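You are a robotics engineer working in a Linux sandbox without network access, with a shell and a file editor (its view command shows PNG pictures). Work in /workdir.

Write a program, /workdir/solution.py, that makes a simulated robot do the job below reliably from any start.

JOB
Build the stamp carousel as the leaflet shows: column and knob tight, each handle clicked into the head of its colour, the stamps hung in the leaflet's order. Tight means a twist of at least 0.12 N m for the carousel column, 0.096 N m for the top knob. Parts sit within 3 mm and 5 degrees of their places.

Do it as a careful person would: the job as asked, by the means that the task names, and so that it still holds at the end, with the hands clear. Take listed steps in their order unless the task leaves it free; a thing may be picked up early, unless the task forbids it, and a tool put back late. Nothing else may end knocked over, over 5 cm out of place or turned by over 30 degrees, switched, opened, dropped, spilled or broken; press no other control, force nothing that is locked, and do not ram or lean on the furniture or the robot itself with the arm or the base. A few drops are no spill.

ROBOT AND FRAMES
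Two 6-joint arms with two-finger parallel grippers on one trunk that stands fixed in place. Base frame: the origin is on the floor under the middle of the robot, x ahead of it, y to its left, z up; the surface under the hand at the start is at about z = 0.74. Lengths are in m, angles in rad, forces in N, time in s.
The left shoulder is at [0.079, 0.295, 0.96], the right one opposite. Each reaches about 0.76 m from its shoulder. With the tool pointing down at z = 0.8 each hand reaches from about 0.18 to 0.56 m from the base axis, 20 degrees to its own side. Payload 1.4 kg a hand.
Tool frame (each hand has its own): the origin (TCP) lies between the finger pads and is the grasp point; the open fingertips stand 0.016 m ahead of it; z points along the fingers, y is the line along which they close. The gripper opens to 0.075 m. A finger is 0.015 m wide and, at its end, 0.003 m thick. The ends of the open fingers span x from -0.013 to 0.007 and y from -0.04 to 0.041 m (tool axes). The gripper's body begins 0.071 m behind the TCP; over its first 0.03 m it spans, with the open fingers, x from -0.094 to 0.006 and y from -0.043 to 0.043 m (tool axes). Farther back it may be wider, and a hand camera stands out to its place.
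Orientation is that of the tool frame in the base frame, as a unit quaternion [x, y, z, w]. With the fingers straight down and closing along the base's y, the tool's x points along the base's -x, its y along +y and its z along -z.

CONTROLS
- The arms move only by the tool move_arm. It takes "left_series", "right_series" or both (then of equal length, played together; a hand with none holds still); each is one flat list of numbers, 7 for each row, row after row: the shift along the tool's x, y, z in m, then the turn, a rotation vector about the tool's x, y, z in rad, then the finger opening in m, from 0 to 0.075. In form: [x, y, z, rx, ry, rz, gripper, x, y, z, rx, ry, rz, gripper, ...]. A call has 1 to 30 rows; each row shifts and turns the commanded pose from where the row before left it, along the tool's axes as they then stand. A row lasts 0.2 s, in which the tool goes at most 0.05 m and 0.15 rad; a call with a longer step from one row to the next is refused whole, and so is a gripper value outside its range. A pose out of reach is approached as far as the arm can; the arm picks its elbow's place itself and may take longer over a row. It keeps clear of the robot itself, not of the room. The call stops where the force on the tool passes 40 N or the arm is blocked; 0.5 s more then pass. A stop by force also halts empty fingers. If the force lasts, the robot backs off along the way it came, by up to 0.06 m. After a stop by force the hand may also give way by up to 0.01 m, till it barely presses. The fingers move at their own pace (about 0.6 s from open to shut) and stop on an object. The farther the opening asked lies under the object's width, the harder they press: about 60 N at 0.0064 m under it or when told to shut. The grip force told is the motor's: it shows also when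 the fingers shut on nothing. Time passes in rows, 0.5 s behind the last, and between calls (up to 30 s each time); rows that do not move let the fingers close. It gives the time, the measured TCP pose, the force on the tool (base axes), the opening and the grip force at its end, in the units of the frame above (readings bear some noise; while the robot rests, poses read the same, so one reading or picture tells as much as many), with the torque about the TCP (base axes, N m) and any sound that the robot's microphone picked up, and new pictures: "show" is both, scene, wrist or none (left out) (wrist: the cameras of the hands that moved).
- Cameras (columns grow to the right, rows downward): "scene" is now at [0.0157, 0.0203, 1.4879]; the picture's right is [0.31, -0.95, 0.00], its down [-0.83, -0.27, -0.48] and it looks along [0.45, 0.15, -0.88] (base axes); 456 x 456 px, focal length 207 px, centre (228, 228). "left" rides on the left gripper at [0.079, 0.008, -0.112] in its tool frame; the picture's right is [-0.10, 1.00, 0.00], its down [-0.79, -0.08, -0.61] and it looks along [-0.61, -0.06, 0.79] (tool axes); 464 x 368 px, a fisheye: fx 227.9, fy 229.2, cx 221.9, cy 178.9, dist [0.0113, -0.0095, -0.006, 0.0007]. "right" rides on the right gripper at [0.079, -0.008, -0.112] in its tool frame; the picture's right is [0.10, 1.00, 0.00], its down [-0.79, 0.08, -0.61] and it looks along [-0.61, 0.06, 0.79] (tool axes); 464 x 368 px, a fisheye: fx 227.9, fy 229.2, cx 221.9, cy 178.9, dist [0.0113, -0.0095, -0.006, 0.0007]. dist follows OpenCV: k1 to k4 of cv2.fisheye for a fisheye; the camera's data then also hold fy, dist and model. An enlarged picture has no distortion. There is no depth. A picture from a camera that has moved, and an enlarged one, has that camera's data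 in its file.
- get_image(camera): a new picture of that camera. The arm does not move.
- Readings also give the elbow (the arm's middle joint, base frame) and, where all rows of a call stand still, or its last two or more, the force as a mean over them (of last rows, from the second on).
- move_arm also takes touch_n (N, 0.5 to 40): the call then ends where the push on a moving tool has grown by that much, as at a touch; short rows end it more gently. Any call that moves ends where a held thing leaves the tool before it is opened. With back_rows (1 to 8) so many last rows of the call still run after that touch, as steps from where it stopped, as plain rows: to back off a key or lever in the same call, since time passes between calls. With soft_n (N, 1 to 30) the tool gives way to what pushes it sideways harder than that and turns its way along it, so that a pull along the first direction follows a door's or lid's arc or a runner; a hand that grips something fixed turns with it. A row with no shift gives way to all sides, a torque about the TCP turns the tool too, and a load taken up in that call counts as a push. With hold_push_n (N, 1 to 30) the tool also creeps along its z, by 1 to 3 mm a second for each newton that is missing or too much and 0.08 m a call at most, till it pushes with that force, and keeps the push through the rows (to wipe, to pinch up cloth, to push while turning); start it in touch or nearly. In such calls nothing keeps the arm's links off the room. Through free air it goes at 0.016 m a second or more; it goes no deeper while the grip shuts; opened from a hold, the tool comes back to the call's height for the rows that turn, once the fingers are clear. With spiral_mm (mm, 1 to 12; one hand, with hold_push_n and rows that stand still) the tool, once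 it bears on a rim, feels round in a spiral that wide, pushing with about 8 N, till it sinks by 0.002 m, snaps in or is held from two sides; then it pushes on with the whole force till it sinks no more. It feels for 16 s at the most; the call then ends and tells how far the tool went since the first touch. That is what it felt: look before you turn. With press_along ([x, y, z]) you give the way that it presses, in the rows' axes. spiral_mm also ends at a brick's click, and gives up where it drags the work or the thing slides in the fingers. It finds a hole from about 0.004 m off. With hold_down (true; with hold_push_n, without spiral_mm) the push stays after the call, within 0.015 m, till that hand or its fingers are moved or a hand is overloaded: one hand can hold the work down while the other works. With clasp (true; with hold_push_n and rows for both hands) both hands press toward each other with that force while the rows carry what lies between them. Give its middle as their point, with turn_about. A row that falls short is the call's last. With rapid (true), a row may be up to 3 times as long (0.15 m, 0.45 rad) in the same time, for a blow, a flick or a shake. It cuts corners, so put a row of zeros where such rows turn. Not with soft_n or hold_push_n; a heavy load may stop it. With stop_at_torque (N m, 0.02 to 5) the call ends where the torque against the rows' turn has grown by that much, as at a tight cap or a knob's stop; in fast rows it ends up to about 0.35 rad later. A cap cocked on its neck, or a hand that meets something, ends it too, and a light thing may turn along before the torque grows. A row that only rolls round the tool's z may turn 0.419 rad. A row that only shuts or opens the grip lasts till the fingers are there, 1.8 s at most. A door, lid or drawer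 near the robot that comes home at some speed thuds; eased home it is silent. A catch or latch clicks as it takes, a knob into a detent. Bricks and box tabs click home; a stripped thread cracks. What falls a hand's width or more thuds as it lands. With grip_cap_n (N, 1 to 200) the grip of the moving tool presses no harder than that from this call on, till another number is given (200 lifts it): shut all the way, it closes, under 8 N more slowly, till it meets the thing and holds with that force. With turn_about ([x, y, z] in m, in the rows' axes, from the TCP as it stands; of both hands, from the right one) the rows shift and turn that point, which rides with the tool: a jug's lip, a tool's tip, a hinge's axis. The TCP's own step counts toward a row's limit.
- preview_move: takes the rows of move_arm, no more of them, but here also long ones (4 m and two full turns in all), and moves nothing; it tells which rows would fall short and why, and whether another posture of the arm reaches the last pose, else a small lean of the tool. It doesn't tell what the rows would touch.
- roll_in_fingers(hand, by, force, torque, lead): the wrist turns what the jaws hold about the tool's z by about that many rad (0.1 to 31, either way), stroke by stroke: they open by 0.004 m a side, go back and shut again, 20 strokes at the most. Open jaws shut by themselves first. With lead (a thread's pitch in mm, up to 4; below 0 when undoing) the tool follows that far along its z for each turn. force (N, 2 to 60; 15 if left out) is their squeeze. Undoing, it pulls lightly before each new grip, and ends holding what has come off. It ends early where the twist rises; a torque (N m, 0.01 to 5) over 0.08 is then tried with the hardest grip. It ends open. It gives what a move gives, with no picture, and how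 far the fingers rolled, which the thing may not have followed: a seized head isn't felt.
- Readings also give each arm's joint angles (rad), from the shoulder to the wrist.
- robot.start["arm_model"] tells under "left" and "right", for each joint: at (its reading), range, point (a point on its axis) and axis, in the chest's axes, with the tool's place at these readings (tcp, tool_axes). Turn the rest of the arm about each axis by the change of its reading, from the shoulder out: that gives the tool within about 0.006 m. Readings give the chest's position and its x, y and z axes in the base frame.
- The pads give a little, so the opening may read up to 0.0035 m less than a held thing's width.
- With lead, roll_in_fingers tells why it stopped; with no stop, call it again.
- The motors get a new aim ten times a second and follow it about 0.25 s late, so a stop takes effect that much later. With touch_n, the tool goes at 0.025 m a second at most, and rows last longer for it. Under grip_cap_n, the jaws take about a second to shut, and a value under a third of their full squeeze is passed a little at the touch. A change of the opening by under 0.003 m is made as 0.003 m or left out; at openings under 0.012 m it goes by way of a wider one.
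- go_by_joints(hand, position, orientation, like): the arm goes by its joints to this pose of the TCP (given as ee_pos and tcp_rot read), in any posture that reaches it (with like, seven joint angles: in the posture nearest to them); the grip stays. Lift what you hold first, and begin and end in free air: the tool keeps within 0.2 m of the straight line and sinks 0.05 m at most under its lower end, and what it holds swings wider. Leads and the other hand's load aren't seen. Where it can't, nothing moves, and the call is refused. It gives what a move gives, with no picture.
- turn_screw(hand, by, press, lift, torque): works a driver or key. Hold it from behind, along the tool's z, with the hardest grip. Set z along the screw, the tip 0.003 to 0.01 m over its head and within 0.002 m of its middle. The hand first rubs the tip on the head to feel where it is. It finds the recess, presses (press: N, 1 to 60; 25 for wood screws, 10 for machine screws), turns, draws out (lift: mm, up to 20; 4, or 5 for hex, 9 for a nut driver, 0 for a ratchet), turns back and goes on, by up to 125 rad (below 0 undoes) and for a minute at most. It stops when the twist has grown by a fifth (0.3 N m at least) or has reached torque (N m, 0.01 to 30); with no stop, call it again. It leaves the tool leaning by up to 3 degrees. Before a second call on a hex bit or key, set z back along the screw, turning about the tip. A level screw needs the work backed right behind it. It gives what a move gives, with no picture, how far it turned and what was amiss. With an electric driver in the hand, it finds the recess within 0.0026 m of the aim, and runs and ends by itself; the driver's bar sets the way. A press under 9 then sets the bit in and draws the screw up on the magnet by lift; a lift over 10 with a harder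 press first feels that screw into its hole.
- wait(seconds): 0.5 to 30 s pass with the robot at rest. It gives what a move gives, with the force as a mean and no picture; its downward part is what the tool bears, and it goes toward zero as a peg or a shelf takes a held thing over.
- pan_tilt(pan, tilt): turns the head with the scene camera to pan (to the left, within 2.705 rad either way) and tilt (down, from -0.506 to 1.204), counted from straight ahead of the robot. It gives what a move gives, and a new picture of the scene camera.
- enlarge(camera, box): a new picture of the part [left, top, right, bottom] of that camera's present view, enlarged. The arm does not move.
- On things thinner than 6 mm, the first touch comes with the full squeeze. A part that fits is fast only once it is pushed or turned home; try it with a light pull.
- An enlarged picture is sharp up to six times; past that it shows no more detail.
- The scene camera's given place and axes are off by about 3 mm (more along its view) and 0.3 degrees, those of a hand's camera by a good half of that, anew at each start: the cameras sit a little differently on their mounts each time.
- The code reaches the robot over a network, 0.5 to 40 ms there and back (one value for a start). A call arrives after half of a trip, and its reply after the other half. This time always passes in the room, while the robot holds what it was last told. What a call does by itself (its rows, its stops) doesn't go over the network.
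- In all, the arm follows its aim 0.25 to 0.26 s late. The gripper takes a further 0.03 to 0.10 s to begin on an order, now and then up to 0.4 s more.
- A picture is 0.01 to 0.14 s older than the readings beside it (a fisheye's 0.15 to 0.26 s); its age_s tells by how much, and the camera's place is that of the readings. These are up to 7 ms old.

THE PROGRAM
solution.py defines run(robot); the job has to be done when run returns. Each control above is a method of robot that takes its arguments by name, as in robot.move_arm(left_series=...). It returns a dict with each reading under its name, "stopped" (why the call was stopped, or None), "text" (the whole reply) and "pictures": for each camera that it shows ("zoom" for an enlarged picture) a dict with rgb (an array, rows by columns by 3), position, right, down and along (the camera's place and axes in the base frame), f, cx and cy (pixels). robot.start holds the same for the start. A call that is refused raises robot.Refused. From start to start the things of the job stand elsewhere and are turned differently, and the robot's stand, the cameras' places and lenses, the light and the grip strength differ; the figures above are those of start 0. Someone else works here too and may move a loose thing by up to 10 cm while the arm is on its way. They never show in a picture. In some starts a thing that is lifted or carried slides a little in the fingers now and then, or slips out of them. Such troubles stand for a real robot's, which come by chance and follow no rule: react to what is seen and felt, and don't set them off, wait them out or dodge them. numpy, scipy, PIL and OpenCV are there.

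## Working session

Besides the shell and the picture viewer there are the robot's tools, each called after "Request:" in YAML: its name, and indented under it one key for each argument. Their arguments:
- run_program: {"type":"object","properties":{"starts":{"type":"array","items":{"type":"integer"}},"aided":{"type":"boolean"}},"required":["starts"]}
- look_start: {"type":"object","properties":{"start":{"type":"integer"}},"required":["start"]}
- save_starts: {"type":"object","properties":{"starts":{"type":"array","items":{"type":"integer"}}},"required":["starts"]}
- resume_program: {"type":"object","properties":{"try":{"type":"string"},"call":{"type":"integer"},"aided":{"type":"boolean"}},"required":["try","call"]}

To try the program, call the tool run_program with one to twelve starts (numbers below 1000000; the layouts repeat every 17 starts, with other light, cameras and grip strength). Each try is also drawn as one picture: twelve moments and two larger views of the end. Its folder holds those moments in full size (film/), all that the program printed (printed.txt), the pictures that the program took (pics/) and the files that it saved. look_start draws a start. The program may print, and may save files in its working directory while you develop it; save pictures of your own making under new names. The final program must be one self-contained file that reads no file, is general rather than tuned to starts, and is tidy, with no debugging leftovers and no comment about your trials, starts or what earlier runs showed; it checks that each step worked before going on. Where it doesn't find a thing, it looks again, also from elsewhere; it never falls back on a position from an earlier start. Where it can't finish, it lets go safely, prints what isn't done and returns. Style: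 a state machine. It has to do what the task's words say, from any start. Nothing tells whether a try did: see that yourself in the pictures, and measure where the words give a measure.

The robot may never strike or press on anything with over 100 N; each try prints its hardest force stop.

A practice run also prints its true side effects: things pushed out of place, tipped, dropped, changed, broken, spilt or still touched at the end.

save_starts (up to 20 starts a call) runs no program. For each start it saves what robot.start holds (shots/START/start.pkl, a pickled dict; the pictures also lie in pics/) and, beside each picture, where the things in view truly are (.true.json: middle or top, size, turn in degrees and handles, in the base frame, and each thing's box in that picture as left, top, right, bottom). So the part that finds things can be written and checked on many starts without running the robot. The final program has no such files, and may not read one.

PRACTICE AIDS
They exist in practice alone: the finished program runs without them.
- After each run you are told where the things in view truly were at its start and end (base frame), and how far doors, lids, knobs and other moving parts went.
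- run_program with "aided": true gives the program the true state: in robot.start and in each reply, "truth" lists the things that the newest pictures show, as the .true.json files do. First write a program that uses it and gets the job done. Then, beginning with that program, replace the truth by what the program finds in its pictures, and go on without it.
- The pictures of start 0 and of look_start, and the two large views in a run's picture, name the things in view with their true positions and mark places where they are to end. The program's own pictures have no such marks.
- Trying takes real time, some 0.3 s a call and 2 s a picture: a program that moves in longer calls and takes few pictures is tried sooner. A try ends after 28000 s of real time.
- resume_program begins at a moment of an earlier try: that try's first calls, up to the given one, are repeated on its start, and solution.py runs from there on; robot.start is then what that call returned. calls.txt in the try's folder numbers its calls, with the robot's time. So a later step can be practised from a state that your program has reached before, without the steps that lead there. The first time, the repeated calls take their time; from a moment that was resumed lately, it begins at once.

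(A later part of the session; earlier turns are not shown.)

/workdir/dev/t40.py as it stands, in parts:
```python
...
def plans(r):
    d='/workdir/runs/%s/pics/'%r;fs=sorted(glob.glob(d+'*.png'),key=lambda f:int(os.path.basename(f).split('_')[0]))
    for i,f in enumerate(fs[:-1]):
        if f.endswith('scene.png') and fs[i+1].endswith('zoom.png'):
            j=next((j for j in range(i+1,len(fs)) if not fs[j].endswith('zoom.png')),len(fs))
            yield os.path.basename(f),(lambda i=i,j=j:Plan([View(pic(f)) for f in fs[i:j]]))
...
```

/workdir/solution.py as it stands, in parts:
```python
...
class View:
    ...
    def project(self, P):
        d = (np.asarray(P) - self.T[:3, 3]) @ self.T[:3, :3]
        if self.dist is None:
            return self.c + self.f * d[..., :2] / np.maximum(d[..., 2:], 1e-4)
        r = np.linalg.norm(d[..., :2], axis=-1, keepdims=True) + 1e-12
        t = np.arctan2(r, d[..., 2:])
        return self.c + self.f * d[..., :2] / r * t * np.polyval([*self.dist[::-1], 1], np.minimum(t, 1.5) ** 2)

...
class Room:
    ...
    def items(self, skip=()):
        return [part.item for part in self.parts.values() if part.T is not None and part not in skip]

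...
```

View /workdir/tmp/k.png

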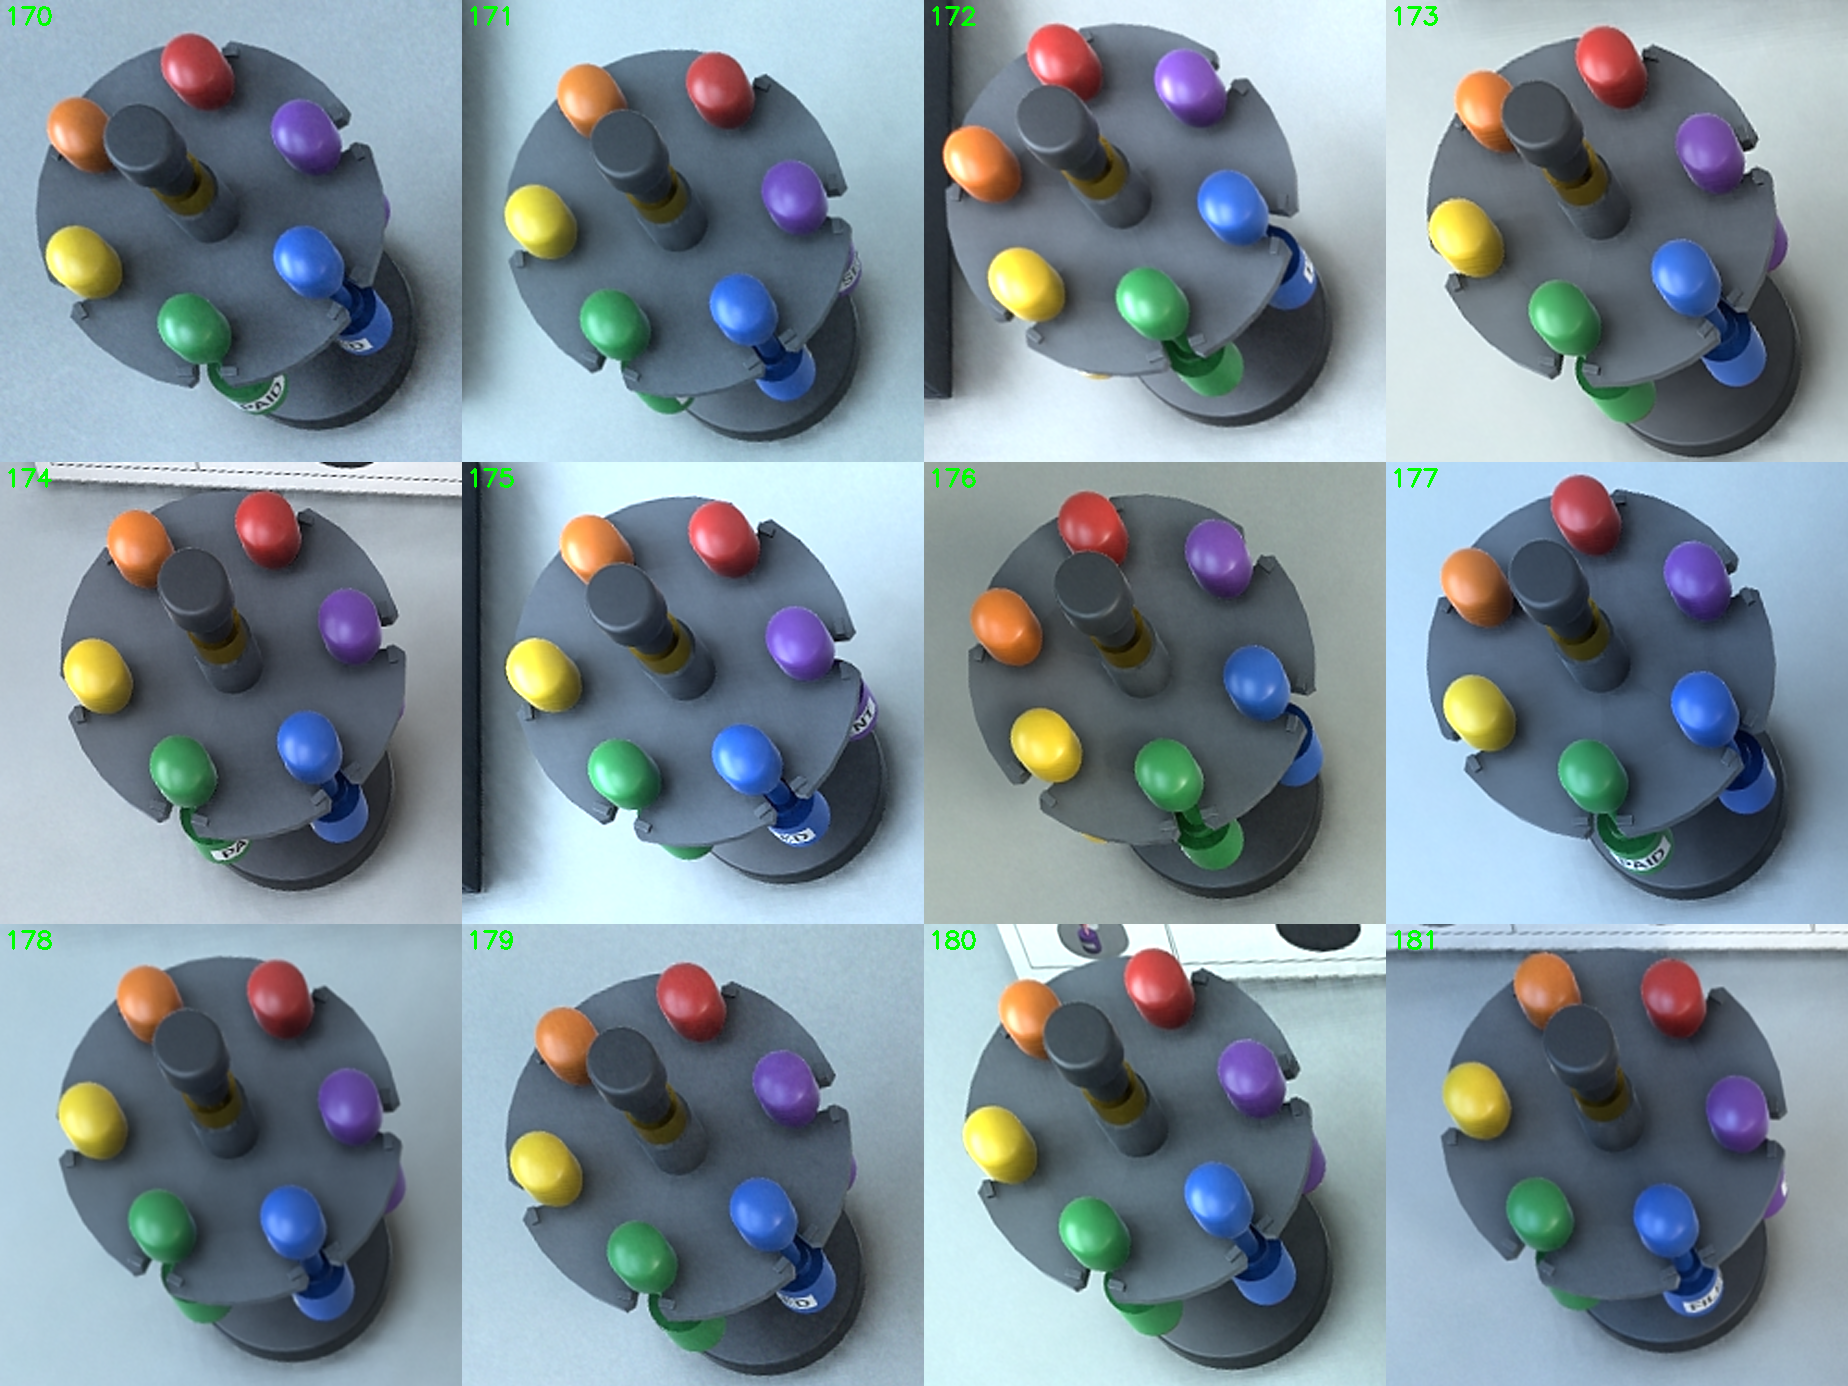

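View /workdir/runs/074_start170/film.png

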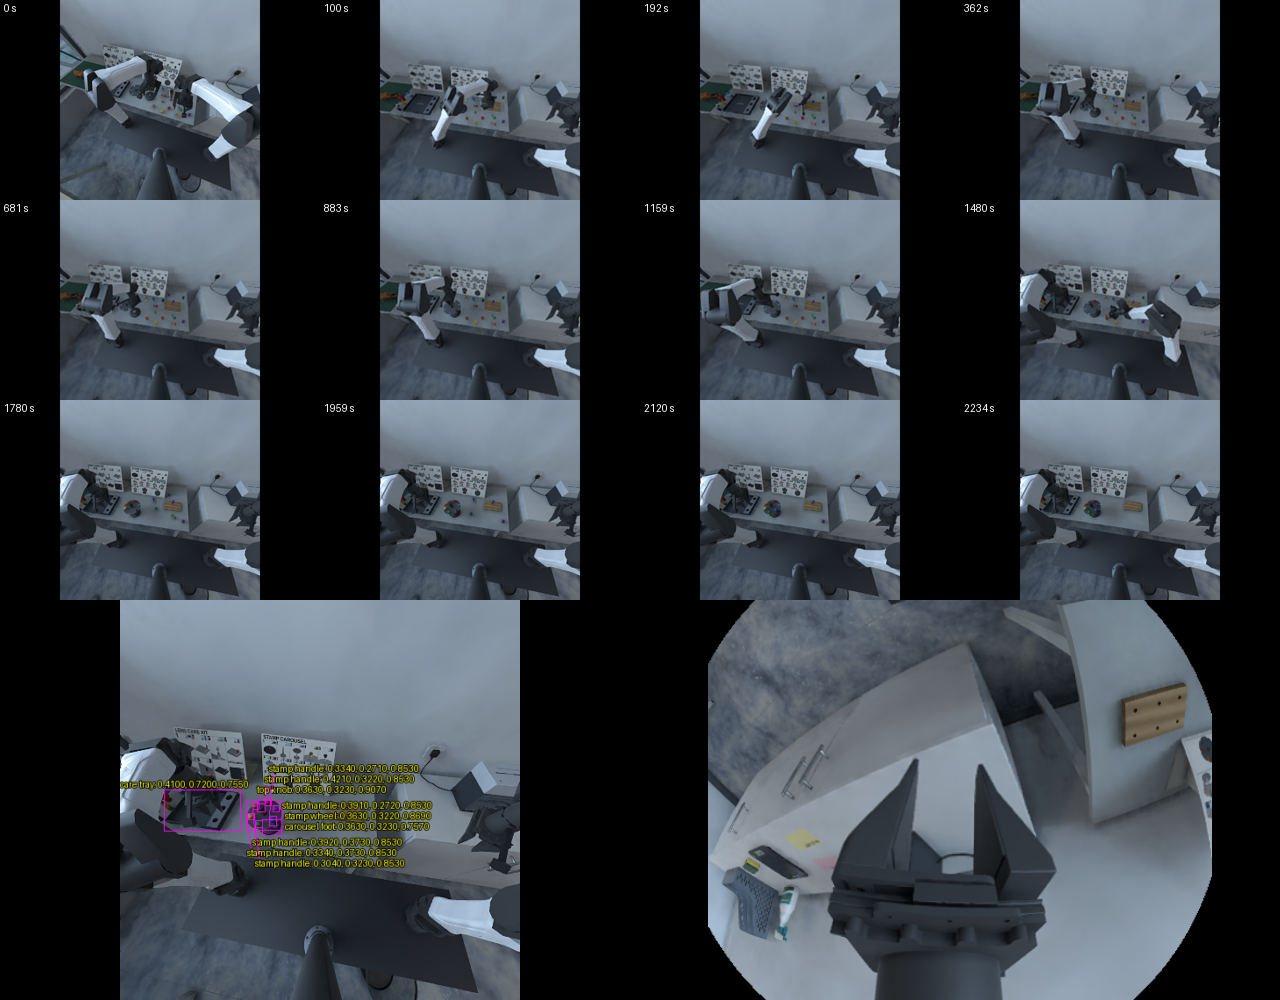

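Request:
run_program:
  starts: [182,183,184,185,186]
  aided: false

```text
start 182: the program ran to its end; ended at 2232 s after 1187 calls; force stops 0; side effects: none; picture: runs/075_start182/film.png
truly, at the start (base frame, m): carousel foot middle [0.43, 0.11, 0.757], turned -90.0 degrees; stamp wheel middle [0.389, 0.388, 0.752], turned 26.0 degrees; brass collar middle [0.384, 0.201, 0.745], turned 13.0 degrees; stamp head middle [0.349, -0.075, 0.752], turned -8.0 degrees; stamp head middle [0.322, -0.026, 0.752], turned -87.0 degrees; stamp head middle [0.334, -0.153, 0.752], turned -174.0 degrees; stamp head middle [0.402, -0.151, 0.752], turned 65.0 degrees; stamp head middle [0.399, -0.24, 0.752], turned 133.0 degrees; stamp head middle [0.613, -0.116, 0.752], turned -11.0 degrees; carousel column middle [0.511, 0.204, 0.751], turned -105.0 degrees; top knob middle [0.294, 0.242, 0.754], turned -58.0 degrees; stamp handle middle [0.571, 0.183, 0.752], turned -180.0 degrees; stamp handle middle [0.469, -0.235, 0.752], turned 30.0 degrees; stamp handle middle [0.578, 0.1, 0.752], turned -111.0 degrees; stamp handle middle [0.461, 0.025, 0.752], turned 9.0 degrees; stamp handle middle [0.311, -0.23, 0.752], turned -70.0 degrees
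truly, at the end (base frame, m): carousel foot middle [0.361, 0.236, 0.757], turned -94.0 degrees; stamp wheel middle [0.361, 0.236, 0.869], turned -32.0 degrees; brass collar middle [0.361, 0.236, 0.887], turned 72.0 degrees; stamp head middle [0.309, 0.207, 0.819], turned -129.0 degrees; stamp head middle [0.359, 0.179, 0.819], turned 20.0 degrees; top knob middle [0.361, 0.236, 0.907], turned -40.0 degrees; stamp handle middle [0.409, 0.205, 0.853], turned 118.0 degrees; stamp handle middle [0.411, 0.264, 0.853], turned 170.0 degrees; stamp handle middle [0.362, 0.294, 0.853], turned -166.0 degrees; stamp handle middle [0.312, 0.266, 0.853], turned -83.0 degrees; stamp handle middle [0.309, 0.207, 0.853], turned -128.0 degrees; stamp handle middle [0.359, 0.178, 0.853], turned -103.0 degrees; care tray middle [0.41, 0.67, 0.755], turned -90.0 degrees
The stamp carousel is built.

start 183: the program ran to its end; ended at 2149 s after 1173 calls; force stops 0; side effects: none; picture: runs/075_start183/film.png
truly, at the start (base frame, m): carousel foot middle [0.487, 0.153, 0.757], turned -94.0 degrees; stamp wheel middle [0.546, 0.343, 0.752], turned -113.0 degrees; brass collar middle [0.342, 0.159, 0.745], turned 30.0 degrees; stamp head middle [0.375, -0.035, 0.752], turned 130.0 degrees; stamp head middle [0.698, -0.196, 0.752], turned -114.0 degrees; stamp head middle [0.592, 0.106, 0.752], turned -159.0 degrees; stamp head middle [0.529, 0.036, 0.752], turned -96.0 degrees; stamp head middle [0.37, 0.023, 0.752], turned -171.0 degrees; stamp head middle [0.348, -0.136, 0.752], turned -47.0 degrees; carousel column middle [0.338, 0.237, 0.749], turned 97.0 degrees; top knob middle [0.614, 0.023, 0.754], turned -52.0 degrees; stamp handle middle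 [0.517, -0.241, 0.752], turned -86.0 degrees; stamp handle middle [0.452, -0.049, 0.752], turned 58.0 degrees; stamp handle middle [0.452, 0.043, 0.752], turned 112.0 degrees; stamp handle middle [0.414, -0.226, 0.752], turned -149.0 degrees; stamp handle middle [0.436, -0.151, 0.752], turned 14.0 degrees
truly, at the end (base frame, m): carousel foot middle [0.386, 0.305, 0.757], turned -110.0 degrees; stamp wheel middle [0.386, 0.304, 0.869], turned -116.0 degrees; brass collar middle [0.386, 0.304, 0.887], turned 112.0 degrees; stamp head middle [0.329, 0.301, 0.819], turned 27.0 degrees; stamp head middle [0.361, 0.252, 0.819], turned 111.0 degrees; stamp head middle [0.419, 0.256, 0.819], turned -63.0 degrees; top knob middle [0.386, 0.305, 0.907], turned 101.0 degrees; stamp handle middle [0.446, 0.309, 0.853], turned 133.0 degrees; stamp handle middle [0.413, 0.357, 0.853], turned -107.0 degrees; stamp handle middle [0.354, 0.352, 0.853], turned -93.0 degrees; stamp handle middle [0.329, 0.301, 0.853], turned -33.0 degrees; stamp handle middle [0.361, 0.252, 0.853], turned -162.0 degrees; stamp handle middle [0.419, 0.256, 0.853], turned 94.0 degrees; care tray middle [0.46, 0.67, 0.755], turned -90.0 degrees
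Setback: the left arm stopped: stopped in row 8 (left hand): the held thing left the tool; the commanded pose is now the measured one
Setback: the left arm stopped: stopped in row 11 (left hand): the held thing left the tool; the commanded pose is now the measured one
The stamp carousel is built.

start 184: the program ran to its end; ended at 1963 s after 1057 calls; force stops 0; side effects: none; picture: runs/075_start184/film.png
truly, at the start (base frame, m): carousel foot middle [0.527, 0.073, 0.757], turned 14.0 degrees; stamp wheel middle [0.439, 0.349, 0.752], turned 172.0 degrees; brass collar middle [0.546, 0.215, 0.745], turned -139.0 degrees; stamp head middle [0.397, 0.026, 0.752], turned 113.0 degrees; stamp head middle [0.389, -0.075, 0.752], turned 126.0 degrees; stamp head middle [0.411, -0.226, 0.752], turned 105.0 degrees; stamp head middle [0.715, -0.217, 0.752], turned -167.0 degrees; stamp head middle [0.31, -0.091, 0.752], turned -16.0 degrees; stamp head middle [0.415, -0.163, 0.752], turned -5.0 degrees; carousel column middle [0.398, 0.174, 0.751], turned 174.0 degrees; top knob middle [0.292, 0.089, 0.754], turned 142.0 degrees; stamp handle middle [0.337, 0.021, 0.752], turned 152.0 degrees; stamp handle middle [0.254, -0.178, 0.747], turned -148.0 degrees; stamp handle middle [0.475, -0.312, 0.752], turned -136.0 degrees; stamp handle middle [0.361, -0.171, 0.752], turned -89.0 degrees; stamp handle middle [0.63, -0.27, 0.752], turned 3.0 degrees
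truly, at the end (base frame, m): carousel foot middle [0.397, 0.201, 0.757], turned 8.0 degrees; stamp wheel middle [0.397, 0.201, 0.869], turned 142.0 degrees; brass collar middle [0.397, 0.201, 0.887], turned -108.0 degrees; stamp head middle [0.351, 0.238, 0.819], turned -69.0 degrees; stamp head middle [0.343, 0.179, 0.819], turned 68.0 degrees; stamp head middle [0.389, 0.144, 0.819], turned -19.0 degrees; top knob middle [0.397, 0.201, 0.907], turned -107.0 degrees; stamp handle middle [0.443, 0.164, 0.853], turned -59.0 degrees; stamp handle middle [0.451, 0.223, 0.853], turned -178.0 degrees; stamp handle middle [0.405, 0.259, 0.853], turned 135.0 degrees; stamp handle middle [0.351, 0.238, 0.853], turned -119.0 degrees; stamp handle middle [0.343, 0.179, 0.853], turned 153.0 degrees; stamp handle middle [0.389, 0.144, 0.853], turned 133.0 degrees; care tray middle [0.41, 0.62, 0.755], turned -90.0 degrees; handle block middle [0.5, -0.16, 0.748], turned -90.0 degrees
Setback: the orange handle has slid in the fingers
The stamp carousel is built.

start 185: the program ran to its end; ended at 1878 s after 1046 calls; force stops 0; side effects: none; picture: runs/075_start185/film.png
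truly, at the start (base frame, m): carousel foot middle [0.442, 0.214, 0.757], turned 156.0 degrees; stamp wheel middle [0.524, 0.427, 0.752], turned -101.0 degrees; brass collar middle [0.548, 0.174, 0.745], turned 94.0 degrees; stamp head middle [0.454, -0.19, 0.752], turned -175.0 degrees; stamp head middle [0.512, 0.093, 0.752], turned 135.0 degrees; stamp head middle [0.398, -0.167, 0.752], turned 105.0 degrees; stamp head middle [0.634, 0.091, 0.752], turned -92.0 degrees; stamp head middle [0.435, -0.009, 0.752], turned -90.0 degrees; stamp head middle [0.438, -0.067, 0.752], turned -129.0 degrees; carousel column middle [0.579, 0.281, 0.751], turned 54.0 degrees; top knob middle [0.336, 0.174, 0.754], turned -95.0 degrees; stamp handle middle [0.388, 0.047, 0.752], turned -160.0 degrees; stamp handle middle [0.664, -0.189, 0.752], turned 83.0 degrees; stamp handle middle [0.596, 0.161, 0.752], turned -83.0 degrees; stamp handle middle [0.353, -0.04, 0.752], turned -147.0 degrees; stamp handle middle [0.576, 0.08, 0.752], turned -63.0 degrees
truly, at the end (base frame, m): carousel foot middle [0.409, 0.328, 0.757], turned 155.0 degrees; stamp wheel middle [0.408, 0.328, 0.869], turned -119.0 degrees; brass collar middle [0.409, 0.328, 0.887], turned 114.0 degrees; stamp head middle [0.35, 0.328, 0.819], turned -10.0 degrees; stamp head middle [0.379, 0.277, 0.819], turned -10.0 degrees; stamp head middle [0.437, 0.279, 0.819], turned -123.0 degrees; top knob middle [0.409, 0.328, 0.907], turned 18.0 degrees; stamp handle middle [0.466, 0.329, 0.853], turned -90.0 degrees; stamp handle middle [0.437, 0.379, 0.853], turned -136.0 degrees; stamp handle middle [0.378, 0.378, 0.853], turned -128.0 degrees; stamp handle middle [0.35, 0.328, 0.853], turned -111.0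 degrees; stamp handle middle [0.379, 0.277, 0.853], turned -118.0 degrees; stamp handle middle [0.437, 0.279, 0.853], turned 136.0 degrees; care tray middle [0.46, 0.72, 0.755], turned -90.0 degrees
The stamp carousel is built.

start 186: the program ran to its end; ended at 2117 s after 1132 calls; force stops 0; side effects: none; picture: runs/075_start186/film.png
truly, at the start (base frame, m): carousel foot middle [0.437, 0.137, 0.757], turned -11.0 degrees; stamp wheel middle [0.497, 0.394, 0.752], turned 179.0 degrees; brass collar middle [0.356, 0.39, 0.745], turned 92.0 degrees; stamp head middle [0.27, 0.16, 0.752], turned 95.0 degrees; stamp head middle [0.594, -0.245, 0.752], turned 174.0 degrees; stamp head middle [0.364, -0.189, 0.752], turned 2.0 degrees; stamp head middle [0.567, 0.012, 0.752], turned -74.0 degrees; stamp head middle [0.287, 0.024, 0.752], turned -105.0 degrees; stamp head middle [0.395, -0.134, 0.752], turned 153.0 degrees; carousel column middle [0.327, 0.146, 0.751], turned -165.0 degrees; top knob middle [0.384, 0.311, 0.754], turned -94.0 degrees; stamp handle middle [0.54, 0.119, 0.752], turned -94.0 degrees; stamp handle middle [0.67, -0.17, 0.752], turned 93.0 degrees; stamp handle middle [0.501, -0.235, 0.752], turned 156.0 degrees; stamp handle middle [0.4, -0.058, 0.752], turned -99.0 degrees; stamp handle middle [0.309, -0.037, 0.752], turned -155.0 degrees
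truly, at the end (base frame, m): carousel foot middle [0.418, 0.26, 0.757], turned -11.0 degrees; stamp wheel middle [0.418, 0.259, 0.869], turned 90.0 degrees; brass collar middle [0.418, 0.259, 0.887], turned 131.0 degrees; stamp head middle [0.368, 0.23, 0.819], turned -25.0 degrees; stamp head middle [0.418, 0.201, 0.819], turned 145.0 degrees; top knob middle [0.418, 0.26, 0.907], turned 125.0 degrees; stamp handle middle [0.47, 0.231, 0.853], turned 1.0 degrees; stamp handle middle [0.469, 0.289, 0.853], turned -117.0 degrees; stamp handle middle [0.417, 0.318, 0.853], turned -155.0 degrees; stamp handle middle [0.368, 0.288, 0.853], turned -159.0 degrees; stamp handle middle [0.368, 0.23, 0.853], turned 133.0 degrees; stamp handle middle [0.418, 0.201, 0.853], turned 111.0 degrees; care tray middle [0.41, 0.67, 0.755], turned -90.0 degrees
Setback: the wheel is not where it was
The stamp carousel is built.
```

```bash
cd /workdir/dev; cmp ../solution.py ../runs/075_start186/solution.py && cmp ../solution.py ../runs/074_start170/solution.py && echo "solution.py is the file that ran"
cat > t53.py <<'E'
from t40 import *
at={182:(.361,.236),183:(.386,.305),184:(.397,.201),185:(.409,.328),186:(.418,.26)}
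tiles=[]
for s,xy in at.items():
    p=list(plans('075_start%d'%s))[-1][1]()
    u,v=p.project(np.r_[xy,.84]).astype(int)
    im=cv2.resize(p.rgb[v-125:v+125,u-125:u+125],None,fx=1.5,fy=1.5,interpolation=cv2.INTER_CUBIC)
    im=np.clip(im*135/np.median(im),0,255).astype(np.uint8).copy()
    cv2.putText(im,str(s),(4,24),0,.8,(0,255,0),2);tiles.append(im)
cv2.imwrite('/workdir/tmp/k.png',np.hstack(tiles)[...,::-1])
E
python3 t53.py; grep -c Setback ../runs/07[45]_*/printed.txt | grep -v ":0"; grep -L "is built" ../runs/07[45]_*/printed.txt
```

```text
solution.py is the file that ran
../runs/074_start170/printed.txt:2
../runs/074_start176/printed.txt:1
../runs/074_start179/printed.txt:1
../runs/075_start183/printed.txt:2
../runs/075_start184/printed.txt:1
../runs/075_start186/printed.txt:1
```

View /workdir/tmp/k.png

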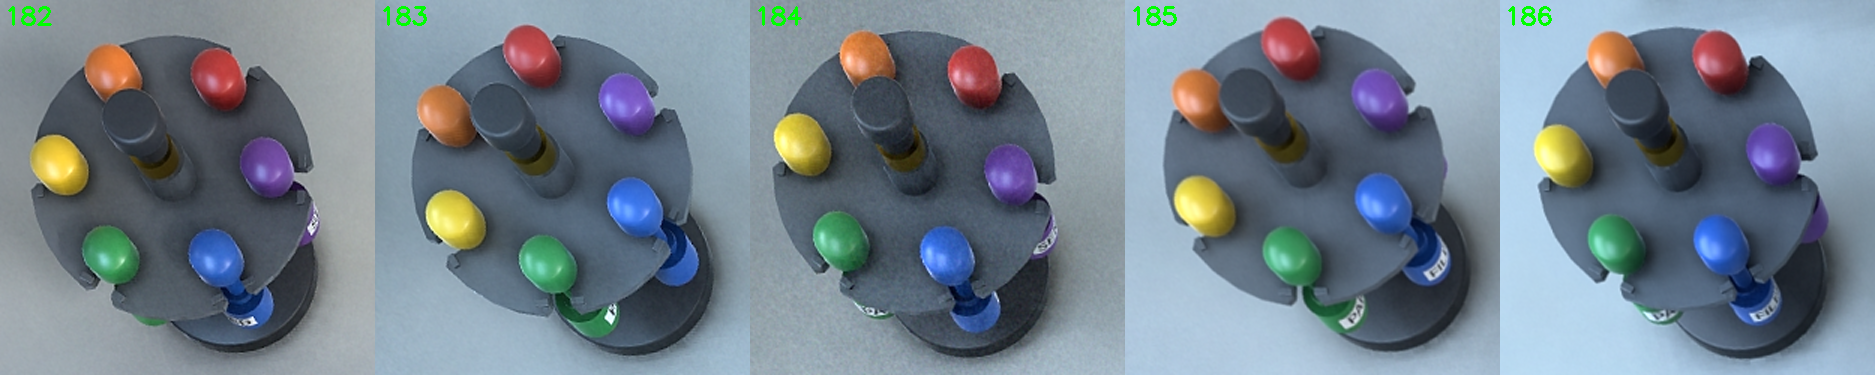

